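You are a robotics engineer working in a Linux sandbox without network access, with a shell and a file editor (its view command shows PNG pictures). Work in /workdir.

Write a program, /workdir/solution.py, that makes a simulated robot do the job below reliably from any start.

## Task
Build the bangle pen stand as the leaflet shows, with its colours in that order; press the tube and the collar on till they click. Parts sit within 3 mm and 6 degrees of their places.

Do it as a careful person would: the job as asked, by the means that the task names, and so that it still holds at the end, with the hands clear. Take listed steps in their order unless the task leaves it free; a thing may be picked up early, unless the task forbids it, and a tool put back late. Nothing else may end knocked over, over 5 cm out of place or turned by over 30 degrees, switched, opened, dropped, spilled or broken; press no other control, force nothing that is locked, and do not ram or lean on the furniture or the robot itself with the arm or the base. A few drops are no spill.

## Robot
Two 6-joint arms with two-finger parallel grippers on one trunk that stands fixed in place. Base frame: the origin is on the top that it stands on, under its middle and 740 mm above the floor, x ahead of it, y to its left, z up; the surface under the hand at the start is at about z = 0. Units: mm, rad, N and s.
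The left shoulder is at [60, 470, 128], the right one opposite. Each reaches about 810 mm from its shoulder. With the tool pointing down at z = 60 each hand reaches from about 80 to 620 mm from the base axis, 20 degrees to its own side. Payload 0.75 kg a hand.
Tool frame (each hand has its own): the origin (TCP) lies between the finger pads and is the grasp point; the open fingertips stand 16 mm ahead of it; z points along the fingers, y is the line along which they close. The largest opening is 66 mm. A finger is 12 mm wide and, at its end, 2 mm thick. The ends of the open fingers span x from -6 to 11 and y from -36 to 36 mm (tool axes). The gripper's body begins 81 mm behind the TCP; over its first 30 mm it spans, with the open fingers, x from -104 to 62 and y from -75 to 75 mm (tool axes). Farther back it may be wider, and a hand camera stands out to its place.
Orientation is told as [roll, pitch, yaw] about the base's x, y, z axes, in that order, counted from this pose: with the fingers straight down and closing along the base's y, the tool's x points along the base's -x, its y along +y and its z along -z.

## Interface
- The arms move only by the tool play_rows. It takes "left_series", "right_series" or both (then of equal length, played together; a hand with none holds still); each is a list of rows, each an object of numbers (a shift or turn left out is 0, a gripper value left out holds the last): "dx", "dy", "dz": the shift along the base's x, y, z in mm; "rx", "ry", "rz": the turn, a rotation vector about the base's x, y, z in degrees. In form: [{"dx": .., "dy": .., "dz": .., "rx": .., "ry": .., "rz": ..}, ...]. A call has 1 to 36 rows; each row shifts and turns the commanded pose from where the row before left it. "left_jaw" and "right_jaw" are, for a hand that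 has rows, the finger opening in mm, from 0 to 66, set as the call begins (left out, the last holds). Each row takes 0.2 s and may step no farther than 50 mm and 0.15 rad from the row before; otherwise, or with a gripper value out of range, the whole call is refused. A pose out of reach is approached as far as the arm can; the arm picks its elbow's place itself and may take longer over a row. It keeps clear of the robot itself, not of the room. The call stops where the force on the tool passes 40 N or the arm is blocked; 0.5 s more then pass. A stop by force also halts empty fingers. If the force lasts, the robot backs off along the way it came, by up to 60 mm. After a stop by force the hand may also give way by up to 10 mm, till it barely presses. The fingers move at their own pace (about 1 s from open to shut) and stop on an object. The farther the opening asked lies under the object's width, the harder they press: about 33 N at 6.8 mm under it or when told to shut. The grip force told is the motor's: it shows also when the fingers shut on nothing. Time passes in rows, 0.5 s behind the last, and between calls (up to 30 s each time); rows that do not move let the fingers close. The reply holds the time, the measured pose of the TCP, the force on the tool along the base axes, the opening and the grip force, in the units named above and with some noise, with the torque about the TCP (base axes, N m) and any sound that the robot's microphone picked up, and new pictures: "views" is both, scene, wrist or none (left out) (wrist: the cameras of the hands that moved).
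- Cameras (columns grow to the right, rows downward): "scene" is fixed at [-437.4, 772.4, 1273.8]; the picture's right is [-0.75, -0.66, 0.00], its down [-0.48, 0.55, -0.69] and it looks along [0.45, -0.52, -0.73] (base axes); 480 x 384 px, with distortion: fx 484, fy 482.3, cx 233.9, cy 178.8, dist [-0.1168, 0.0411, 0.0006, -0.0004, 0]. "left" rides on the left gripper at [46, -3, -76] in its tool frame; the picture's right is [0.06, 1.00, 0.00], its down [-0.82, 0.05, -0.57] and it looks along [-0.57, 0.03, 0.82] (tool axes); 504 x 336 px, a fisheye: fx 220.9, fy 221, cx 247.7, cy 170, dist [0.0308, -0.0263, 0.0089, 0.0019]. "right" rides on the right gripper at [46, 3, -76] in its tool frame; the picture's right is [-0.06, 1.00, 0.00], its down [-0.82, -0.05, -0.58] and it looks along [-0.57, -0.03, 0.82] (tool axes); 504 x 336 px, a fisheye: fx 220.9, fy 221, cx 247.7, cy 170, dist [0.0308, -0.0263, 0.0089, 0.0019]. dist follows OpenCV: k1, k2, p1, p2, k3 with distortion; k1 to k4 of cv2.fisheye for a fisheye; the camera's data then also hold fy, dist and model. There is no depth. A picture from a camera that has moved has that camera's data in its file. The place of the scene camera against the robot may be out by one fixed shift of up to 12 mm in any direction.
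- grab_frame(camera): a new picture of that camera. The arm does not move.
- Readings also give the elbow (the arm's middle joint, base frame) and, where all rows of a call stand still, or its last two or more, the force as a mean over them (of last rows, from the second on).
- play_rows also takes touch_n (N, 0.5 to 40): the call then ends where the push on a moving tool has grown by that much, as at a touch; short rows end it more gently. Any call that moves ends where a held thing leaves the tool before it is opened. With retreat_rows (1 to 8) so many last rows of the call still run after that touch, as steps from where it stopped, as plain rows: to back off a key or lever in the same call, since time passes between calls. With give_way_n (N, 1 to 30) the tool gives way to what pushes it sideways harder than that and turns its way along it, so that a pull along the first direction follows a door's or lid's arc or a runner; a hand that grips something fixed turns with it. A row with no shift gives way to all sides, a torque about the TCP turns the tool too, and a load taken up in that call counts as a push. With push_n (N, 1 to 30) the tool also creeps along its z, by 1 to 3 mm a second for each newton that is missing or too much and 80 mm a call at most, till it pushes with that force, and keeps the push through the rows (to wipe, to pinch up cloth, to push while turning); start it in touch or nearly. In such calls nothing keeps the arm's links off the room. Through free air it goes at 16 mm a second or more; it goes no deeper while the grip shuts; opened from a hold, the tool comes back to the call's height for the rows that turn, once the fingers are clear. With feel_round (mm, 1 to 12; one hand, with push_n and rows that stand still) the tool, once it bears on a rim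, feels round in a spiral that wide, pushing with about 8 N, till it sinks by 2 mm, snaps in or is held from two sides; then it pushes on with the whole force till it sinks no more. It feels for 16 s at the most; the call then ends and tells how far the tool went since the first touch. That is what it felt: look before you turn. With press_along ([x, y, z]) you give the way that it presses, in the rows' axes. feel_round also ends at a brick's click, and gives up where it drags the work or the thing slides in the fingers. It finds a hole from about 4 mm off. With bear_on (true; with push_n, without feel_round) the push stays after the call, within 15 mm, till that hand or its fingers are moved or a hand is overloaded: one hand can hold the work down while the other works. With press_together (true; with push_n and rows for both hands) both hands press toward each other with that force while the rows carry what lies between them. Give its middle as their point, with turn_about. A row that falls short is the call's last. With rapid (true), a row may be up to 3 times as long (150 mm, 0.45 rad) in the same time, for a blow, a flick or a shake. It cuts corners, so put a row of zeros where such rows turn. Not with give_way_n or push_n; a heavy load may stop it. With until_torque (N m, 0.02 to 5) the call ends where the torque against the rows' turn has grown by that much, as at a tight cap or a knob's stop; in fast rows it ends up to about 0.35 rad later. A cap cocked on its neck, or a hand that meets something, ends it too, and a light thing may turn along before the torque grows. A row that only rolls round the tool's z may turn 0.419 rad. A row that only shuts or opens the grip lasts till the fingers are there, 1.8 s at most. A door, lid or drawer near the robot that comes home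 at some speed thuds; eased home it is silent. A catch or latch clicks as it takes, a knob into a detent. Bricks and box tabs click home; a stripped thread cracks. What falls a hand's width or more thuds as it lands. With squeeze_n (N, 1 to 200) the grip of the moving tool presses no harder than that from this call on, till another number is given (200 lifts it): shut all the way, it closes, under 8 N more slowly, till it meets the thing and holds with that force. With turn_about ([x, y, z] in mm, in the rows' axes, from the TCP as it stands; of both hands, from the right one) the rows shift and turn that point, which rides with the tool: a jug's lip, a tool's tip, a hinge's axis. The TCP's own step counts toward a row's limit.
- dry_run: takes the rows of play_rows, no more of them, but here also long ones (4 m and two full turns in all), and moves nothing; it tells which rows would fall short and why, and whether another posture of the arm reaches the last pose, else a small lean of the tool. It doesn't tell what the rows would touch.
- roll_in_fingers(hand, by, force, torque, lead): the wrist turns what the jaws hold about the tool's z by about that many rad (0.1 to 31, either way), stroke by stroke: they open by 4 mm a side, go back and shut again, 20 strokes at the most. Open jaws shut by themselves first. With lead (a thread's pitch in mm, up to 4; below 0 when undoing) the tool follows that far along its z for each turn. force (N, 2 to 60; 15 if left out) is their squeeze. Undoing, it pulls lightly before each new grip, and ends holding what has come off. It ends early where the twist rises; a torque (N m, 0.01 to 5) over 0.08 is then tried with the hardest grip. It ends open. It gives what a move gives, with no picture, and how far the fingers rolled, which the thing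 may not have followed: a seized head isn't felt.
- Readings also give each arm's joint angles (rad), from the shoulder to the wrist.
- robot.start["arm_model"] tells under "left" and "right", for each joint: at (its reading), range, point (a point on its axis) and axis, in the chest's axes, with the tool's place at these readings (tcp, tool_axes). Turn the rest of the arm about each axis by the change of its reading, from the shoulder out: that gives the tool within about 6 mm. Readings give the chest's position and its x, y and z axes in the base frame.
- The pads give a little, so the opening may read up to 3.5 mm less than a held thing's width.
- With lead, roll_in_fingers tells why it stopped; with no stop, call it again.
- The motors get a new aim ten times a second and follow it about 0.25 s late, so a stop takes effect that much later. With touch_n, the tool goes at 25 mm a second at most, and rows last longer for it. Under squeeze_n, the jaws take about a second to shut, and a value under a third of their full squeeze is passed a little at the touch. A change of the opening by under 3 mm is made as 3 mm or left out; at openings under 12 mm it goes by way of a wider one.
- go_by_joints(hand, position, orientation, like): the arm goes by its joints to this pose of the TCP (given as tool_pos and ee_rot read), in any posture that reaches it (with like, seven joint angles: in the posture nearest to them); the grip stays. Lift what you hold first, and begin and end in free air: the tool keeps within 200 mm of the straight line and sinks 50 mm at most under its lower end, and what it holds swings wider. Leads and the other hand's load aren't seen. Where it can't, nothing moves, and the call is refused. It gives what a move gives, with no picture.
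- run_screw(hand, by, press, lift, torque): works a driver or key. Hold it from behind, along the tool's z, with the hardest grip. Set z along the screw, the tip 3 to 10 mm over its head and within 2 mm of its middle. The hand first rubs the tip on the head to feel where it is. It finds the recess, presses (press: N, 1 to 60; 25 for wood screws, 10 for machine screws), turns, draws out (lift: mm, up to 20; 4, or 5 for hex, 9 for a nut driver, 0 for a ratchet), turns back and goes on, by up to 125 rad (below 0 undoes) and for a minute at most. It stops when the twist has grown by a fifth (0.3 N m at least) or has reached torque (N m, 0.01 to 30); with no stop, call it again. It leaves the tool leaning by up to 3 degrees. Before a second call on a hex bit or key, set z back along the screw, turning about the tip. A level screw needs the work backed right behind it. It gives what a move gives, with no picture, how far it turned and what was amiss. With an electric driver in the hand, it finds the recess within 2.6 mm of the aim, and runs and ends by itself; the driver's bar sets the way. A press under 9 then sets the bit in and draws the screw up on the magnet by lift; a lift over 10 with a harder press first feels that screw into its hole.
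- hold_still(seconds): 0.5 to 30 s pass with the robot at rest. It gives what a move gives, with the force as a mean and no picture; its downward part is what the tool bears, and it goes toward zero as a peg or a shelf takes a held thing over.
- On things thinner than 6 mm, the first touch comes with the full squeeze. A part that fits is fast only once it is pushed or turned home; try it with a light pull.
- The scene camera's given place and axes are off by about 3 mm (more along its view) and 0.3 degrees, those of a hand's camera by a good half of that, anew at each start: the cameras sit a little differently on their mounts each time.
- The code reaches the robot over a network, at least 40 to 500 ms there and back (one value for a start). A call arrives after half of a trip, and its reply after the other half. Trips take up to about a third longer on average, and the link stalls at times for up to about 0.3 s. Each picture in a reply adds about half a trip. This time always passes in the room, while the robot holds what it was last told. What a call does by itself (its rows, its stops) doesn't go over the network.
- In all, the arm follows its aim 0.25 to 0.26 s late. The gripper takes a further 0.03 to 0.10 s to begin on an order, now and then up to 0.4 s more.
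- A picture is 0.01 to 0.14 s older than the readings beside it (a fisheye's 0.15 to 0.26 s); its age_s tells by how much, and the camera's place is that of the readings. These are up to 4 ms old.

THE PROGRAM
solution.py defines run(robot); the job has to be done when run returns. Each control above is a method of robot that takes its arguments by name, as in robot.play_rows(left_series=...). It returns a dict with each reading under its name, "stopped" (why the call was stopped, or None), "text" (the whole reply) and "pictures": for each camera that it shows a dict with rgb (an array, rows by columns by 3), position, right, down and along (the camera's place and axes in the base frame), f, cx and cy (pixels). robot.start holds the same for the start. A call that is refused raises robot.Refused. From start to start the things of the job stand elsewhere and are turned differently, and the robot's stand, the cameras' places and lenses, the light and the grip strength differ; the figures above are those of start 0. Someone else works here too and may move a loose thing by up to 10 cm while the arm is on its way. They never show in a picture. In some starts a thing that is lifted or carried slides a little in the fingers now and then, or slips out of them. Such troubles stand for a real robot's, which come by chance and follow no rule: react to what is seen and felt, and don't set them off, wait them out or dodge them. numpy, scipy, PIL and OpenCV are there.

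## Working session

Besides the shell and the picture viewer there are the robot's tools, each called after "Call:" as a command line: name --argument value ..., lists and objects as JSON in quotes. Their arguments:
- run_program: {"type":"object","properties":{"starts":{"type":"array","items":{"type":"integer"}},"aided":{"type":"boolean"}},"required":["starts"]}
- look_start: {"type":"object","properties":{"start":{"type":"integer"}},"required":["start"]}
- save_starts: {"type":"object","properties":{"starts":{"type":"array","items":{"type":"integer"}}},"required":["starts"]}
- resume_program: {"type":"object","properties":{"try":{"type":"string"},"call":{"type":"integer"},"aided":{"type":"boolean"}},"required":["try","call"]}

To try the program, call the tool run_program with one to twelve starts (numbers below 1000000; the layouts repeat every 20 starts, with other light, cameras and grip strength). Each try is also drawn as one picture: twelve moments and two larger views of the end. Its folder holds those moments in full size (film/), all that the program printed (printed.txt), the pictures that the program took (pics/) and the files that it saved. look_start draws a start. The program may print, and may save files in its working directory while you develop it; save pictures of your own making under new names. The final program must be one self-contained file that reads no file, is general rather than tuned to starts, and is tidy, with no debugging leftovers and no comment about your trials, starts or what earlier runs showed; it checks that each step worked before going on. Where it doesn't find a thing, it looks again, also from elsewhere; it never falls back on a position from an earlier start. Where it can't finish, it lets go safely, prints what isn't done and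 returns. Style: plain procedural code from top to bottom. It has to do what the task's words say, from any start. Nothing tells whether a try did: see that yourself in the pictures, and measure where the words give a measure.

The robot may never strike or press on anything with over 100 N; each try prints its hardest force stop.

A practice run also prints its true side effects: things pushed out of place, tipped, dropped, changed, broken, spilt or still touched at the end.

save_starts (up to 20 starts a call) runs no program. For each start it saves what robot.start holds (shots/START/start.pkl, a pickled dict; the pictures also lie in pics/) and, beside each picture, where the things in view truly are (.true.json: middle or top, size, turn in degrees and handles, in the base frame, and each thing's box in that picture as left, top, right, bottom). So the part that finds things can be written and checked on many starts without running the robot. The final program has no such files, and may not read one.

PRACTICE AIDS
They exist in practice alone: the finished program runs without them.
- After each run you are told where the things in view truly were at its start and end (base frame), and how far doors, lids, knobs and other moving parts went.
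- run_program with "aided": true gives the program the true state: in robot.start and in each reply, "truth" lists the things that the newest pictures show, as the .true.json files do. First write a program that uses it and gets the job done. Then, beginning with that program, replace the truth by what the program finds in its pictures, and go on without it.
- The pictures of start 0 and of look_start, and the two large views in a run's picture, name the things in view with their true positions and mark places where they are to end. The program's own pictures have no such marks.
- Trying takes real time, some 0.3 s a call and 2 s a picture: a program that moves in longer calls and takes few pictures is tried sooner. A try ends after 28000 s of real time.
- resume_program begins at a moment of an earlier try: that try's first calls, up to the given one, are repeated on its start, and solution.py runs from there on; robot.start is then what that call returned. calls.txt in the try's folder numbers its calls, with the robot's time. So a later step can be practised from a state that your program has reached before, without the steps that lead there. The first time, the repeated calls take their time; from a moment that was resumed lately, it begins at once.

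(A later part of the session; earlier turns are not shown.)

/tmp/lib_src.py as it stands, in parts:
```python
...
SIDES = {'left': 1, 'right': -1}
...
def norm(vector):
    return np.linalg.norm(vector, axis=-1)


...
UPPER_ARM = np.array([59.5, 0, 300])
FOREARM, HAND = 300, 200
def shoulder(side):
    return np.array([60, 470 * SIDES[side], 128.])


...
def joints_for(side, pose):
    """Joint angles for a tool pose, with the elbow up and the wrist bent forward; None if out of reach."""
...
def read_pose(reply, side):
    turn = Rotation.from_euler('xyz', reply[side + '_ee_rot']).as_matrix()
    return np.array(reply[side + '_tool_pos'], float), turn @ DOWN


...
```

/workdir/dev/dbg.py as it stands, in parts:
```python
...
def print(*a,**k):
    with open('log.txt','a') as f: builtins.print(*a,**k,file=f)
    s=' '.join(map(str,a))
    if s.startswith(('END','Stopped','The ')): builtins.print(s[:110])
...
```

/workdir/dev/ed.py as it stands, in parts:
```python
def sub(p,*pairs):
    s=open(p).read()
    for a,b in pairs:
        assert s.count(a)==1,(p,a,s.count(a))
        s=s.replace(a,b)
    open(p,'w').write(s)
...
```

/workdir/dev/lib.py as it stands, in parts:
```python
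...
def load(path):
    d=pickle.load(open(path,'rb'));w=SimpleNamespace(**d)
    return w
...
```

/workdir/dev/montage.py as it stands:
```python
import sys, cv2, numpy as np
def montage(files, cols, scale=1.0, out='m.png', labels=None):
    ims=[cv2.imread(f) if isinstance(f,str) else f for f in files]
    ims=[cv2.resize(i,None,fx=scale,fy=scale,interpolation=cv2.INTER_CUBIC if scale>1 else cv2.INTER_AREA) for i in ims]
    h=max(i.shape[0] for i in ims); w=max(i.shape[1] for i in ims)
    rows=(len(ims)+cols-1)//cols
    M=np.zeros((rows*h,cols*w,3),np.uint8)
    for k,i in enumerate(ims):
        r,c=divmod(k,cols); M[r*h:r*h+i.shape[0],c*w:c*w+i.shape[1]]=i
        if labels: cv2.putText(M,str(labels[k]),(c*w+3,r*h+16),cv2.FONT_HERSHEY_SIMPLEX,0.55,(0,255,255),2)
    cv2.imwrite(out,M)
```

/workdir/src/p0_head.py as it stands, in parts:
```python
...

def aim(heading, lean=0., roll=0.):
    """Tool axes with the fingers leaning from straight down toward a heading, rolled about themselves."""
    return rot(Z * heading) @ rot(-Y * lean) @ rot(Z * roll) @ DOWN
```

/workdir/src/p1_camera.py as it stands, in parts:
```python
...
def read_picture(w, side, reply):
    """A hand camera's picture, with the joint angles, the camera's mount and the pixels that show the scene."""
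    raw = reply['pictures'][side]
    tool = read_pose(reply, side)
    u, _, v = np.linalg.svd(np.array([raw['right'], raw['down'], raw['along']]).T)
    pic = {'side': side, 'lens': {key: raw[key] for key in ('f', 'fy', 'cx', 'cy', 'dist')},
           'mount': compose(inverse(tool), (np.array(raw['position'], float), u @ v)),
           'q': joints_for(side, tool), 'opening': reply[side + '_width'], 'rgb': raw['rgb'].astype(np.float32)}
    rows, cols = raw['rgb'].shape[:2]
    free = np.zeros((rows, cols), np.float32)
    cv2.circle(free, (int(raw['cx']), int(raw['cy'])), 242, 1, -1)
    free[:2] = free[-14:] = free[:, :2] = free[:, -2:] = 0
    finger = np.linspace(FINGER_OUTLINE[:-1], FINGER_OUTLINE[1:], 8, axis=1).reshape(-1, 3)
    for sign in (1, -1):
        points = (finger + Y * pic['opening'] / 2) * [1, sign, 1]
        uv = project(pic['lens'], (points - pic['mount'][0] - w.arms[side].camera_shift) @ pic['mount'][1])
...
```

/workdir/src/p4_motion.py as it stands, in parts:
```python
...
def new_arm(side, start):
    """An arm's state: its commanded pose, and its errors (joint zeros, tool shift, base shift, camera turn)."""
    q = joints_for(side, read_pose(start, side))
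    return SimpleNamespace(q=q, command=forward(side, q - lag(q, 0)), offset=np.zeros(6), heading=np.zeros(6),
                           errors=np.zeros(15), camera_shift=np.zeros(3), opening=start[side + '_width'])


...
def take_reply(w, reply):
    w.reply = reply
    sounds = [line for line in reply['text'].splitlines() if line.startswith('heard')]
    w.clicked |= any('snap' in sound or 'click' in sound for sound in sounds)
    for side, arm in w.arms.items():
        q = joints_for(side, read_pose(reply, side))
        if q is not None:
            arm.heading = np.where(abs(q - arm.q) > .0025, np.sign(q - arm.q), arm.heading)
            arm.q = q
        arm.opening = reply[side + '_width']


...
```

```bash
cd /workdir; ls runs/035_start213 runs/035_start215 runs/035_start217; ls runs/035_start215/pics | head -5; ls runs/035_start215/pics | wc -l; head -5 runs/035_start215/calls.txt | cut -c1-300; grep -n -i "heard\|thud" runs/035_start21[57]/calls.txt | cut -c1-200 | head
```

```text
runs/035_start213:
film
film.png
pics
printed.txt
solution.py

runs/035_start215:
calls.txt
film
film.png
pics
printed.txt
solution.py

runs/035_start217:
calls.txt
film
film.png
pics
printed.txt
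solution.py
000_left.json
000_left.png
000_right.json
000_right.png
000_scene.json
192
1 3.0 s play_rows
2 8.1 s play_rows
3 15.7 s play_rows
4 21.9 s play_rows
5 24.7 s play_rows
```

View /workdir/runs/035_start213/film.png

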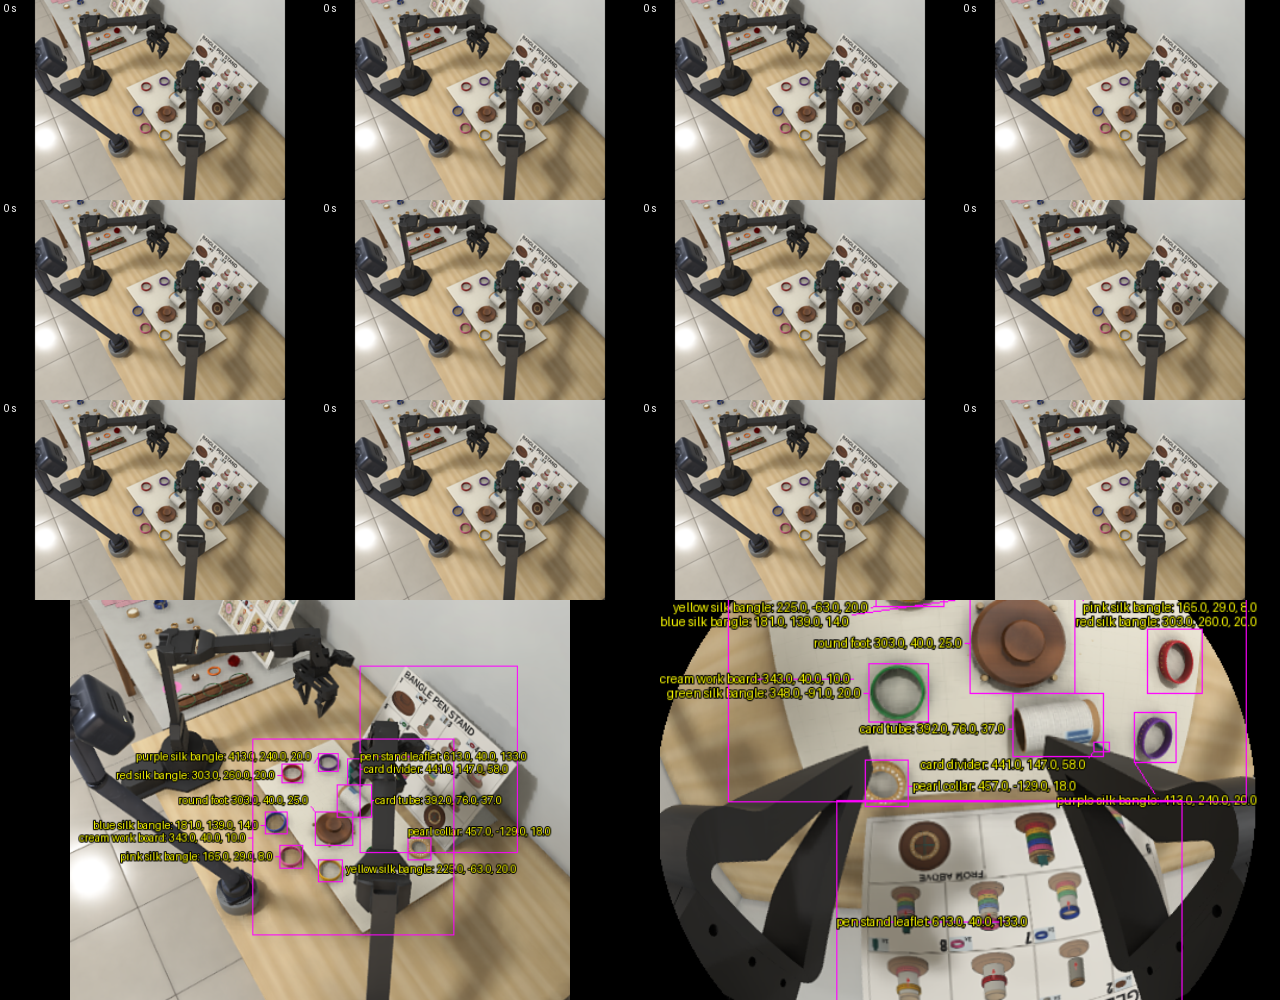

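```bash
cd /workdir; cat > dev/s29.py <<'EOF'
from lib import *
for d in sorted(glob.glob('/workdir/shots/*/start.pkl'),key=lambda p:int(p.split('/')[-2])):
    s=pickle.load(open(d,'rb'));out=[d.split('/')[-2]]
    for side in SIDES:
        P=read_pose(s,side);q=joints_for(side,P);j=np.array(s[side+'_joint angles'])
        wrist=P[0]-HAND*P[1][:,2]-shoulder(side)
        out+= [P[0].round(),np.round(s[side+'_ee_rot'],2),'span %.0f'%norm(wrist),'q3 %.2f'%j[3], 'None' if q is None else '%.3f'%abs(q-np.delete(j,2)).max()]
    print(*out)
s=pickle.load(open('/workdir/shots/213/start.pkl','rb'));print(s['text'][:1500]);print(norm(UPPER_ARM)+FOREARM)
EOF
cd dev; python3 s29.py
```

```text
0 [299. 187. 262.] [ 0.01  0.01 -0.  ] span 501 q3 1.39 0.002 [ 320. -149.  226.] [-0.01  0.01  0.  ] span 512 q3 1.33 0.001
1 [374. 254. 227.] [ 0.01  0.01 -0.  ] span 486 q3 1.47 0.001 [346. -70. 225.] [-0.01  0.01  0.  ] span 577 q3 0.81 0.002
2 [305. 178. 268.] [ 0.01  0.01 -0.  ] span 513 q3 1.32 0.002 [ 326. -136.  226.] [-0.01  0.01  0.  ] span 524 q3 1.25 0.001
3 [338. 102. 249.] [ 0.01  0.01 -0.  ] span 565 q3 0.94 0.002 [ 316. -155.  226.] [-0.01  0.01  0.  ] span 506 q3 1.36 0.002
4 [318. 153. 226.] [ 0.01  0.01 -0.  ] span 509 q3 1.35 0.001 [277. -81. 278.] [-0.01  0.01  0.01] span 569 q3 0.90 0.001
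5 [341.  88. 225.] [ 0.02  0.01 -0.01] span 563 q3 0.96 0.002 [ 316. -156.  274.] [-0.01  0.01  0.  ] span 535 q3 1.17 0.001
6 [315. 160. 256.] [ 0.01  0.01 -0.  ] span 520 q3 1.27 0.001 [ 325. -138.  227.] [-0.01  0.01  0.  ] span 522 q3 1.26 0.001
7 [284.  46. 272.] [ 0.01  0.01 -0.  ] span 593 q3 0.61 0.002 [ 334. -252.  248.] [-0.01  0.01  0.  ] span 477 q3 1.53 0.003
8 [353. 223. 227.] [ 0.01  0.01 -0.  ] span 488 q3 1.47 0.001 [ 327. -131.  251.] [-0.01  0.01  0.  ] span 541 q3 1.13 0.001
9 [321. 145. 265.] [ 0.01  0.01 -0.  ] span 538 q3 1.15 0.001 [ 322. -142.  226.] [-0.01  0.01  0.01] span 518 q3 1.29 0.003
10 [346.  66. 225.] [ 0.01  0.01 -0.  ] span 581 q3 0.78 0.002 [ 280. -215.  292.] [-0.01  0.01  0.  ] span 498 q3 1.41 0.002
11 [336. 109. 264.] [ 0.01  0.01 -0.01] span 568 q3 0.91 0.002 [ 361. -208.  226.] [-0.01  0.01  0.  ] span 501 q3 1.39 0.002
12 [352. 224. 226.] [ 0.01  0.01 -0.  ] span 487 q3 1.47 0.001 [346. -73. 225.] [-0.01  0.01  0.  ] span 575 q3 0.83 0.002
13 [294. 195. 272.] [ 0.01  0.01 -0.  ] span 501 q3 1.39 0.001 [279. -72. 258.] [-0.01  0.    0.  ] span 564 q3 0.95 0.002
14 [333. 116. 250.] [ 0.01  0.01 -0.  ] span 554 q3 1.03 0.003 [ 353. -222.  226.] [-0.01  0.01  0.  ] span 489 q3 1.46 0.003
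15 [395. 469. 222.] [0.   0.01 0.  ] span 448 q3 1.68 0.002 [ 367. -333.  227.] [-0.    0.01  0.  ] span 452 q3 1.66 0.001
16 [337. 101. 225.] [ 0.01  0.01 -0.  ] span 552 q3 1.05 0.003 [ 290. -202.  290.] [-0.01  0.01  0.01] span 507 q3 1.35 0.001
17 [278.  77. 278.] [ 0.02  0.01 -0.  ] span 573 q3 0.86 0.002 [ 301. -184.  254.] [-0.01  0.01  0.01] span 498 q3 1.41 0.001
18 [287.  21. 225.] [ 0.02  0.01 -0.  ] span 587 q3 0.70 0.004 [ 291. -201.  293.] [-0.01  0.01  0.  ] span 511 q3 1.33 0.003
19 [336. 108. 226.] [ 0.01  0.01 -0.  ] span 547 q3 1.09 0.003 [ 322. -145.  255.] [-0.01  0.01  0.  ] span 532 q3 1.19 0.002
213 [390. 280. 226.] [ 0.    0.01 -0.  ] span 486 q3 1.47 0.002 [352. -33. 223.] [-0.02  0.01  0.  ] span 606 q3 0.23 None
clock: 0.0
left_tool_pos: [390.1, 279.6, 226.3]
left_ee_rot: [0.005, 0.014, -0.002]
left_wrist_force: [-0.5, 0.2, -0.3]
left_torque: [0.01, -0.01, 0.0]
left_width: 66.0
left_grip_force: 0.1
left_joint angles: [0.522, 0.084, 0.0, 1.473, 0.002, 1.6, 0.518]
left_elbow: [132.9, 427.9, 422.2]
right_tool_pos: [352.0, -33.0, 223.4]
right_ee_rot: [-0.016, 0.01, 0.003]
right_wrist_force: [0.9, 1.9, 1.9]
right_torque: [-0.22, 0.12, 0.02]
right_width: 66.0
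right_grip_force: 0.1
right_joint angles: [0.981, 0.846, 0.0, 0.234, 0.0, 2.08, 0.977]
right_elbow: [207.0, -250.1, 282.0]
chest position: [0.1, 0.2, 128.1]
chest axes: [[1.0, 0.0004, 0.0], [-0.0004, 1.0, 0.0], [0.0, 0.0, 1.0]]
605.8435057345505
```

Call:
save_starts --starts '[1000,1001,1002,1003,1004,1005,1006,1007,1008,1009,1010,1011,1012,1013,1014,1015,1016,1017,1018,1019]'

```text
shots/1000: start.pkl, pics/000_scene.true.json, pics/000_right.true.json, pics/000_left.true.json
shots/1001: start.pkl, pics/000_scene.true.json, pics/000_right.true.json, pics/000_left.true.json
shots/1002: start.pkl, pics/000_scene.true.json, pics/000_right.true.json, pics/000_left.true.json
shots/1003: start.pkl, pics/000_scene.true.json, pics/000_right.true.json, pics/000_left.true.json
shots/1004: start.pkl, pics/000_scene.true.json, pics/000_right.true.json, pics/000_left.true.json
shots/1005: start.pkl, pics/000_scene.true.json, pics/000_right.true.json, pics/000_left.true.json
shots/1006: start.pkl, pics/000_scene.true.json, pics/000_right.true.json, pics/000_left.true.json
shots/1007: start.pkl, pics/000_scene.true.json, pics/000_right.true.json, pics/000_left.true.json
shots/1008: start.pkl, pics/000_scene.true.json, pics/000_right.true.json, pics/000_left.true.json
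shots/1009: start.pkl, pics/000_scene.true.json, pics/000_right.true.json, pics/000_left.true.json
shots/1010: start.pkl, pics/000_scene.true.json, pics/000_right.true.json, pics/000_left.true.json
shots/1011: start.pkl, pics/000_scene.true.json, pics/000_right.true.json, pics/000_left.true.json
shots/1012: start.pkl, pics/000_scene.true.json, pics/000_right.true.json, pics/000_left.true.json
shots/1013: start.pkl, pics/000_scene.true.json, pics/000_right.true.json, pics/000_left.true.json
shots/1014: start.pkl, pics/000_scene.true.json, pics/000_right.true.json, pics/000_left.true.json
shots/1015: start.pkl, pics/000_scene.true.json, pics/000_right.true.json, pics/000_left.true.json
shots/1016: start.pkl, pics/000_scene.true.json, pics/000_right.true.json, pics/000_left.true.json
shots/1017: start.pkl, pics/000_scene.true.json, pics/000_right.true.json, pics/000_left.true.json
shots/1018: start.pkl, pics/000_scene.true.json, pics/000_right.true.json, pics/000_left.true.json
shots/1019: start.pkl, pics/000_scene.true.json, pics/000_right.true.json, pics/000_left.true.json
```

Call:
save_starts --starts '[1020,1021,1022,1023,1024,1025,1026,1027,1028,1029,1030,1031,1032,1033,1034,1035,1036,1037,1038,1039]'

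```text
shots/1020: start.pkl, pics/000_scene.true.json, pics/000_right.true.json, pics/000_left.true.json
shots/1021: start.pkl, pics/000_scene.true.json, pics/000_right.true.json, pics/000_left.true.json
shots/1022: start.pkl, pics/000_scene.true.json, pics/000_right.true.json, pics/000_left.true.json
shots/1023: start.pkl, pics/000_scene.true.json, pics/000_right.true.json, pics/000_left.true.json
shots/1024: start.pkl, pics/000_scene.true.json, pics/000_right.true.json, pics/000_left.true.json
shots/1025: start.pkl, pics/000_scene.true.json, pics/000_right.true.json, pics/000_left.true.json
shots/1026: start.pkl, pics/000_scene.true.json, pics/000_right.true.json, pics/000_left.true.json
shots/1027: start.pkl, pics/000_scene.true.json, pics/000_right.true.json, pics/000_left.true.json
shots/1028: start.pkl, pics/000_scene.true.json, pics/000_right.true.json, pics/000_left.true.json
shots/1029: start.pkl, pics/000_scene.true.json, pics/000_right.true.json, pics/000_left.true.json
shots/1030: start.pkl, pics/000_scene.true.json, pics/000_right.true.json, pics/000_left.true.json
shots/1031: start.pkl, pics/000_scene.true.json, pics/000_right.true.json, pics/000_left.true.json
shots/1032: start.pkl, pics/000_scene.true.json, pics/000_right.true.json, pics/000_left.true.json
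shots/1033: start.pkl, pics/000_scene.true.json, pics/000_right.true.json, pics/000_left.true.json
shots/1034: start.pkl, pics/000_scene.true.json, pics/000_right.true.json, pics/000_left.true.json
shots/1035: start.pkl, pics/000_scene.true.json, pics/000_right.true.json, pics/000_left.true.json
shots/1036: start.pkl, pics/000_scene.true.json, pics/000_right.true.json, pics/000_left.true.json
shots/1037: start.pkl, pics/000_scene.true.json, pics/000_right.true.json, pics/000_left.true.json
shots/1038: start.pkl, pics/000_scene.true.json, pics/000_right.true.json, pics/000_left.true.json
shots/1039: start.pkl, pics/000_scene.true.json, pics/000_right.true.json, pics/000_left.true.json
```

```bash
cd /workdir; ls runs/035_start215/pics/*.png | xargs -n1 basename | tr '\n' ' '; echo; ls runs/035_start217/pics/*.png | xargs -n1 basename | tr '\n' ' '; cat dev/montage.py
```

```text
000_left.png 000_right.png 000_scene.png 002_left.png 004_left.png 006_left.png 008_left.png 009_left.png 011_left.png 012_left.png 015_right.png 017_right.png 019_right.png 021_right.png 022_right.png 024_right.png 025_right.png 032_left.png 035_left.png 038_left.png 041_left.png 044_left.png 048_right.png 053_left.png 055_left.png 063_left.png 066_left.png 068_right.png 070_right.png 084_right.png 088_right.png 090_right.png 096_right.png 104_right.png 107_right.png 123_right.png 125_right.png 132_right.png 134_right.png 138_right.png 144_right.png 158_right.png 161_right.png 165_right.png 168_right.png 170_right.png 178_right.png 180_right.png 183_right.png 190_right.png 203_right.png 206_right.png 208_right.png 216_right.png 218_right.png 221_right.png 227_right.png 238_right.png 241_right.png 243_right.png 253_right.png 255_right.png 259_right.png 266_right.png 275_right.png 278_right.png 281_right.png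 284_right.png 286_right.png 293_right.png 294_right.png 298_right.png 301_left.png 303_left.png 307_right.png 310_right.png 316_right.png 318_right.png 322_right.png 329_right.png 340_right.png 343_right.png 345_right.png 353_right.png 355_right.png 358_right.png 367_right.png 382_right.png 385_right.png 387_right.png 395_right.png 397_right.png 403_right.png 409_right.png 414_right.png 416_right.png 
000_left.png 000_right.png 000_scene.png 002_left.png 004_left.png 006_left.png 008_left.png 009_left.png 011_left.png 012_left.png 015_right.png 017_right.png 019_right.png 021_right.png 022_right.png 024_right.png 025_right.png 032_right.png 034_right.png 044_right.png 046_right.png 051_right.png 055_left.png 058_left.png 063_right.png 066_right.png 073_right.png 077_right.png 079_left.png 082_left.png 093_left.png 097_left.png 100_left.png 106_left.png 113_left.png 116_right.png 132_left.png 134_left.png 142_left.png 144_left.png 148_left.png 154_left.png 169_left.png 172_left.png 174_left.png 182_left.png 184_left.png 188_left.png 195_left.png 210_left.png 215_right.png 217_right.png 224_right.png 226_right.png 231_right.png 236_right.png 252_right.png 256_left.png 258_left.png 266_left.png 268_left.png 272_left.png 278_left.png 287_left.png 292_right.png 294_right.png 301_right.png 303_right.png 307_right.png 314_right.png 322_right.png 326_left.png 328_left.png 341_left.png 343_left.png 347_left.png 355_left.png 368_left.png 373_right.png 375_right.png 382_right.png 385_right.png 390_right.png 396_right.png 401_right.png 403_right.png import sys, cv2, numpy as np
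def montage(files, cols, scale=1.0, out='m.png', labels=None):
    ims=[cv2.imread(f) if isinstance(f,str) else f for f in files]
    ims=[cv2.resize(i,None,fx=scale,fy=scale,interpolation=cv2.INTER_CUBIC if scale>1 else cv2.INTER_AREA) for i in ims]
    h=max(i.shape[0] for i in ims); w=max(i.shape[1] for i in ims)
    rows=(len(ims)+cols-1)//cols
    M=np.zeros((rows*h,cols*w,3),np.uint8)
    for k,i in enumerate(ims):
        r,c=divmod(k,cols); M[r*h:r*h+i.shape[0],c*w:c*w+i.shape[1]]=i
        if labels: cv2.putText(M,str(labels[k]),(c*w+3,r*h+16),cv2.FONT_HERSHEY_SIMPLEX,0.55,(0,255,255),2)
    cv2.imwrite(out,M)
```

```bash
cd /workdir/dev; python3 s29.py | grep -E "^10[0-9][0-9] " | sed -E 's/\[ ?-?0\.[0-9 ]+ +-?0\.[0-9 ]+ +-?0\.[0-9 ]*\]//g' | cut -c1-140; cat > pm.py <<'EOF'
import sys,glob,cv2
from montage import montage
run=glob.glob(f'/workdir/runs/{sys.argv[1]}*')[0];a,b=int(sys.argv[2]),int(sys.argv[3])
fs=[f for f in sorted(glob.glob(run+'/pics/*.png')) if a<=int(f.split('/')[-1][:3])<=b]
montage([cv2.imread(f)[::-1,::-1][40:,70:-70].copy() for f in fs],4,1.3,sys.argv[4] if len(sys.argv)>4 else '/workdir/m.png',[f.split('/')[-1] for f in fs])
EOF
python3 pm.py 035_start215 278 318; python3 pm.py 035_start217 32 93 /workdir/m2.png
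```

```text
1000 [318. 153. 226.]  span 509 q3 1.35 0.002 [339. -97. 225.]  span 555 q3 1.02 0.002
1001 [306. 175. 247.]  span 502 q3 1.39 0.001 [283. -57. 262.]  span 579 q3 0.80 0.001
1002 [318. 153. 280.]  span 542 q3 1.12 0.001 [ 266. -114.  278.]  span 543 q3 1.12 0.002
1003 [338.  98. 225.]  span 555 q3 1.02 0.001 [ 315. -158.  226.]  span 504 q3 1.37 0.001
1004 [331. 121. 248.]  span 548 q3 1.07 0.003 [ 320. -146.  226.]  span 514 q3 1.31 0.001
1005 [343.  80. 246.]  span 580 q3 0.78 0.001 [ 387. -276.  227.]  span 486 q3 1.48 0.001
1006 [327. 132. 226.]  span 526 q3 1.23 0.002 [278. -75. 280.]  span 574 q3 0.85 0.002
1007 [339.  95. 225.]  span 556 q3 1.01 0.002 [ 287. -207.  312.]  span 519 q3 1.28 0.002
1008 [324. 139. 226.]  span 520 q3 1.27 0.001 [278. -76. 266.]  span 565 q3 0.93 0.003
1009 [324. 138. 226.]  span 521 q3 1.26 0.001 [341. -91. 226.]  span 561 q3 0.97 0.004
1010 [350.  47. 226.]  span 596 q3 0.56 0.002 [ 330. -255.  286.]  span 499 q3 1.40 0.002
1011 [333. 115. 226.]  span 540 q3 1.13 0.001 [ 312. -164.  226.]  span 498 q3 1.41 0.001
1012 [363. 205. 226.]  span 504 q3 1.37 0.001 [339. -99. 225.]  span 554 q3 1.03 0.002
1013 [424. 306. 226.]  span 500 q3 1.40 0.001 [339. -98. 225.]  span 555 q3 1.03 0.002
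1014 [337. 102. 226.]  span 551 q3 1.05 0.001 [ 354. -220.  226.]  span 490 q3 1.45 0.002
1015 [351.  34. 225.]  span 605 q3 0.26 0.012 [ 399. -452.  286.]  span 495 q3 1.43 0.001
1016 [334. 112. 270.]  span 568 q3 0.91 0.003 [ 314. -159.  266.]  span 527 q3 1.23 0.002
1017 [329. 125. 226.]  span 532 q3 1.19 0.003 [ 312. -166.  252.]  span 513 q3 1.32 0.001
1018 [285.  43. 260.]  span 589 q3 0.67 0.003 [ 328. -258.  273.]  span 488 q3 1.47 0.001
1019 [340.  94. 225.]  span 558 q3 1.00 0.001 [ 312. -166.  226.]  span 497 q3 1.41 0.001
1020 [380. 243. 226.]  span 495 q3 1.43 0.001 [ 337. -106.  225.]  span 548 q3 1.08 0.005
1021 [292. 199. 285.]  span 507 q3 1.36 0.003 [346. -71. 225.]  span 577 q3 0.82 0.002
1022 [353. 223. 226.]  span 488 q3 1.46 0.002 [278. -82. 269.]  span 564 q3 0.95 0.003
1023 [338. 100. 225.]  span 553 q3 1.04 0.001 [ 314. -160.  272.]  span 531 q3 1.20 0.003
1024 [365. 202. 226.]  span 506 q3 1.36 0.001 [ 322. -142.  226.]  span 518 q3 1.29 0.003
1025 [346.  64. 225.]  span 582 q3 0.76 0.002 [ 307. -173.  270.]  span 518 q3 1.29 0.001
1026 [321. 147. 226.]  span 513 q3 1.32 0.001 [ 327. -132.  226.]  span 527 q3 1.23 0.001
1027 [346.  63. 225.]  span 583 q3 0.75 0.002 [ 303. -180.  252.]  span 500 q3 1.40 0.003
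1028 [319. 151. 226.]  span 510 q3 1.33 0.001 [ 334. -110.  225.]  span 544 q3 1.11 0.001
1029 [315. 158. 226.]  span 504 q3 1.38 0.002 [ 336. -106.  226.]  span 548 q3 1.08 0.002
1030 [341.  87. 226.]  span 563 q3 0.95 0.002 [ 283. -210.  312.]  span 517 q3 1.30 0.004
1031 [331. 120. 226.]  span 536 q3 1.17 0.002 [ 319. -151.  226.]  span 510 q3 1.34 0.002
1032 [294. 196. 284.]  span 508 q3 1.35 0.002 [347. -67. 224.]  span 579 q3 0.79 0.002
1033 [298. 190. 305.]  span 528 q3 1.22 0.001 [343. -84. 225.]  span 566 q3 0.93 0.003
1034 [276.  81. 282.]  span 572 q3 0.88 0.004 [ 363. -205.  226.]  span 503 q3 1.38 0.002
1035 [288.  13. 224.]  span 594 q3 0.59 0.002 [ 375. -345.  269.]  span 482 q3 1.50 0.001
1036 [332. 116. 226.]  span 539 q3 1.14 0.002 [ 292. -197.  289.]  span 510 q3 1.34 0.003
1037 [330. 124. 226.]  span 533 q3 1.19 0.002 [ 354. -221.  227.]  span 490 q3 1.46 0.003
1038 [349.  49. 225.]  span 593 q3 0.60 0.001 [ 361. -336.  254.]  span 466 q3 1.58 0.002
1039 [341.  89. 225.]  span 562 q3 0.96 0.002 [ 313. -163.  226.]  span 499 q3 1.40 0.001
```

View /workdir/m.png

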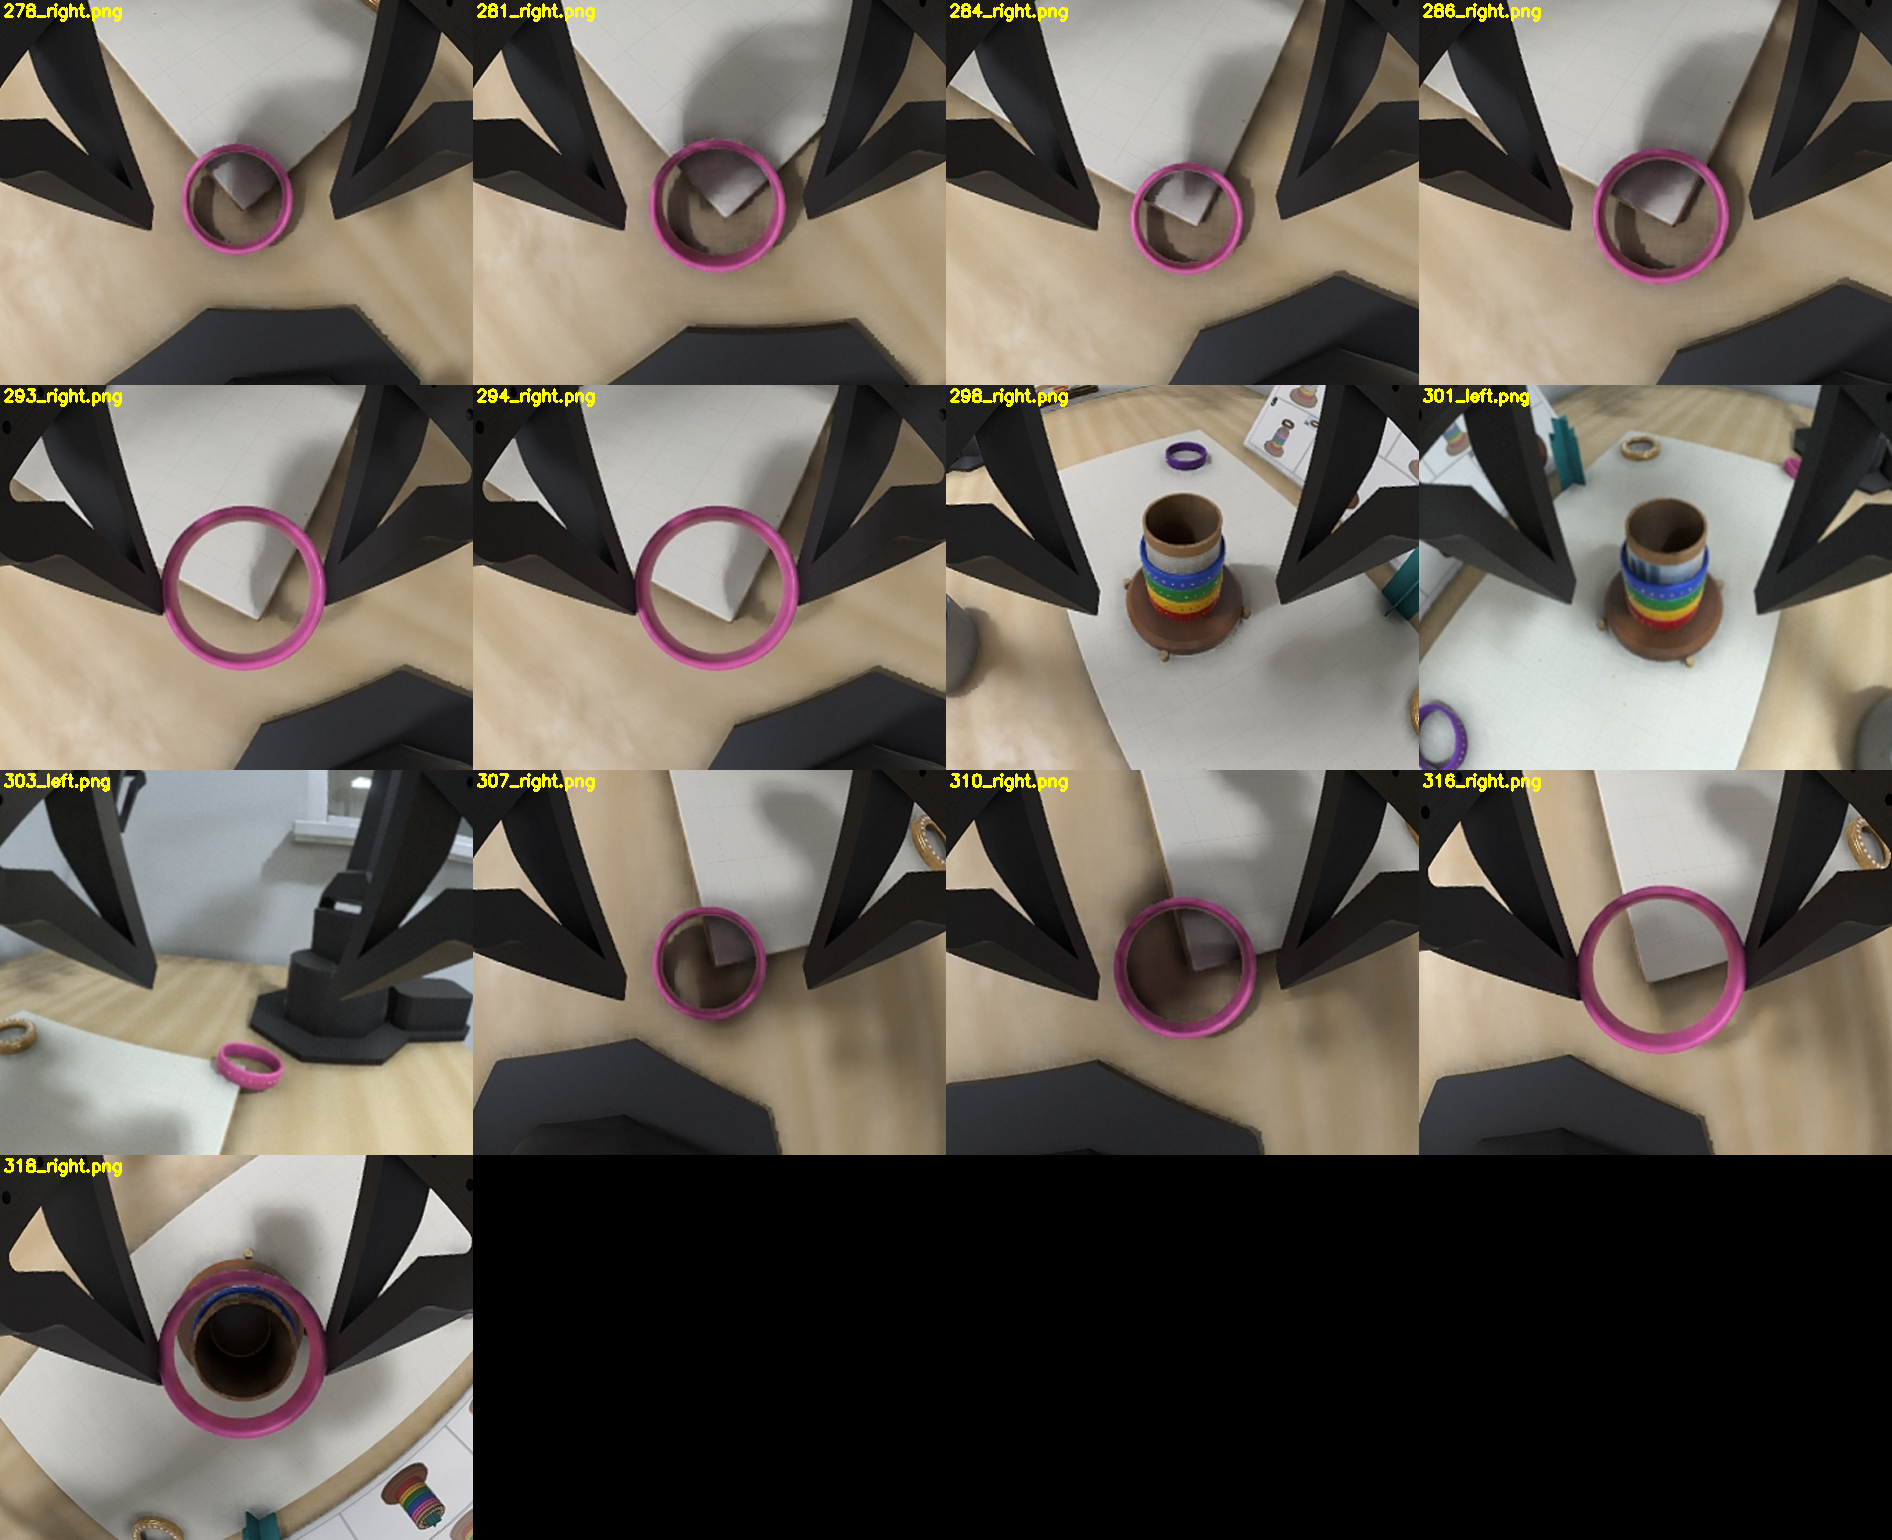

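View /workdir/m2.png

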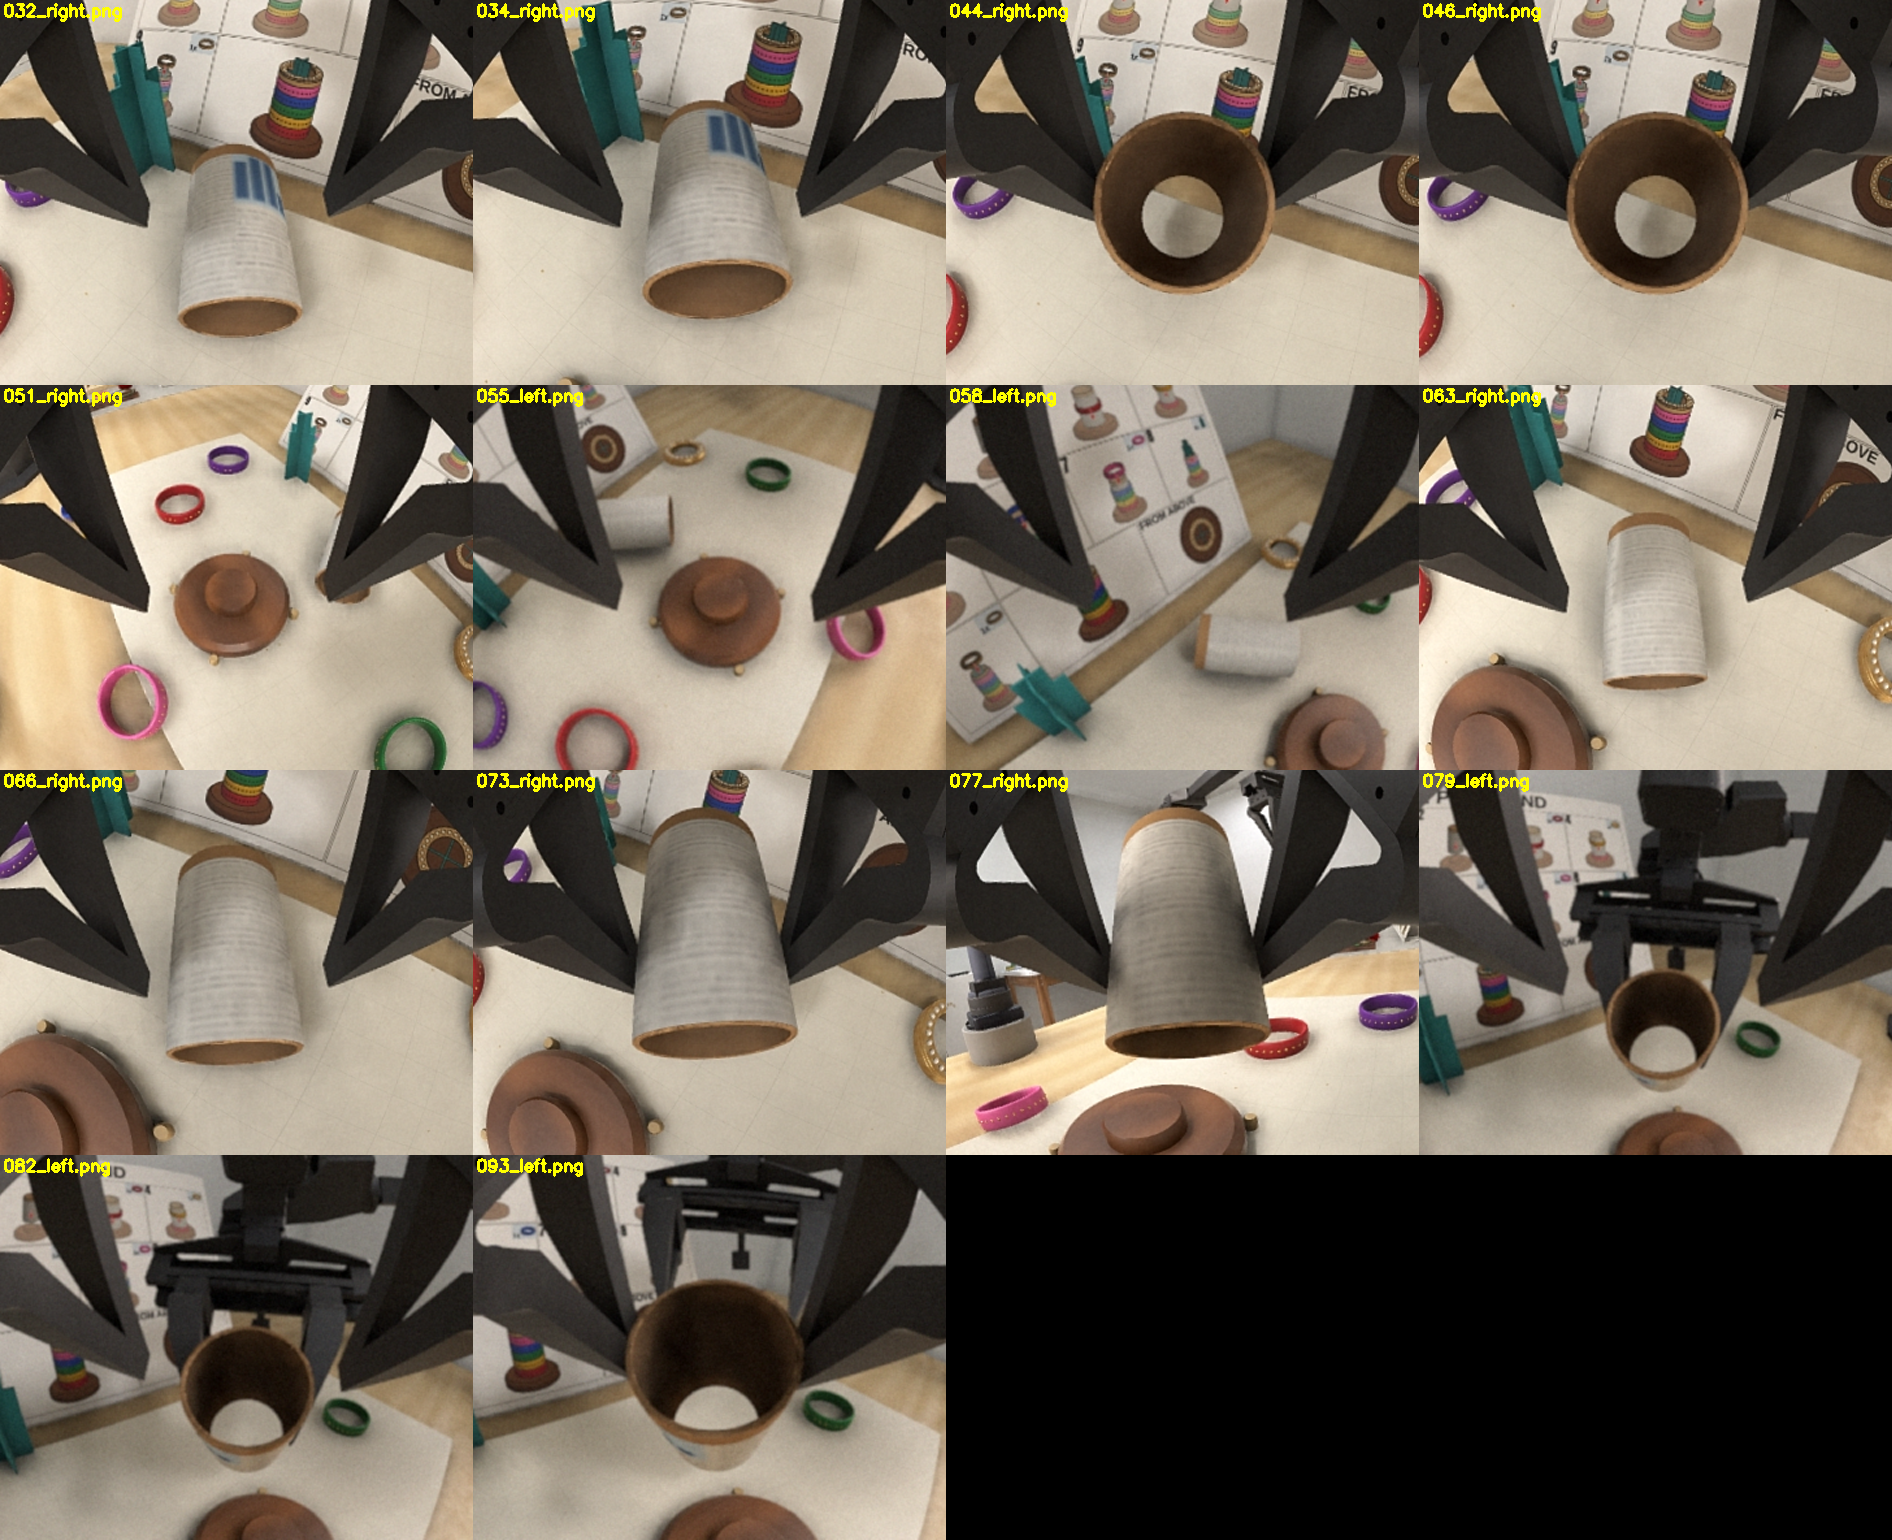

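```bash
cd /workdir; sed -n '/checkpoint tube/,/SEARCH/p' runs/032_start157/log.txt | cut -c1-260; cat > /tmp/e.py <<'EOF'
import sys; sys.path.insert(0,'dev')
from ed import sub,between
sub('src/p0_head.py',("def aim(heading,",'''def read_joints(reply, side):
    """Joint angles from the tool's pose, or from the joints' own readings where the arm is nearly stretched."""
    q = joints_for(side, read_pose(reply, side))
    return np.delete(reply[side + '_joint angles'], 2) if q is None or q[2] < .4 else q


def aim(heading,'''))
sub('src/p1_camera.py',("'q': joints_for(side, tool),","'q': read_joints(reply, side),"))
sub('src/p4_motion.py',("    q = joints_for(side, read_pose(start, side))\n","    q = read_joints(start, side)\n"),
("""        q = joints_for(side, read_pose(reply, side))
        if q is not None:
            arm.heading = np.where(abs(q - arm.q) > .0025, np.sign(q - arm.q), arm.heading)
            arm.q = q
        arm.opening = reply[side + '_width']
""","""        q = read_joints(reply, side)
        arm.heading = np.where(abs(q - arm.q) > .0025, np.sign(q - arm.q), arm.heading)
        arm.q, arm.opening = q, reply[side + '_width']
"""))
EOF
python3 /tmp/e.py; cat src/p*.py dev/dbg.py > solution.py
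```

```text
== checkpoint tube call 17 t 77.2
  reach right tube lean 105
  [20] refit tube ('[433.5  18.1  36.4] ax[49.  29.7 -0.2]', array([-0.4, -0.8, -0.1]), 0.76, 0.99) ([434.0, 18.0, 37.0], 90, 122.0, [12.0, 61.0])
  [22] refit tube ('[433.   18.1  37. ] ax[49.2 29.4 -0.7]', array([-0.9, -0.9,  0.5]), 0.82, 0.99) ([434.0, 18.0, 37.0], 90, 122.0, [12.0, 61.0])
   [23] glide 31.7 [ 1.5  1.  31.7]
   XX close_on something stops the fingers short of the tube
tube: something stops the fingers short of the tube
   axis [-0.2 -0.3]
  [26] inplace tube False [ 0.1  0.6 68.2] [ 1.8 -3.5  0.5] m0.18 v0.99 ([434.0, 18.0, 37.0], 90, 122.0, [12.0, 61.0]) ([303.0, -10.0, 25.0], 0, -90.0, [12.0, 38.0])
NOT IN PLACE tube 26
   axis [ 0.1 -0.2]
  [29] inplace tube False [ 1.4 -1.2 66.7] [-3.1 -1.1  6.2] m0.14 v0.99 ([434.0, 18.0, 37.0], 90, 122.0, [12.0, 61.0]) ([303.0, -10.0, 25.0], 0, -90.0, [12.0, 38.0])
NOT IN PLACE tube 29
  SEARCH tube [433.9  18.9  36.5]
```

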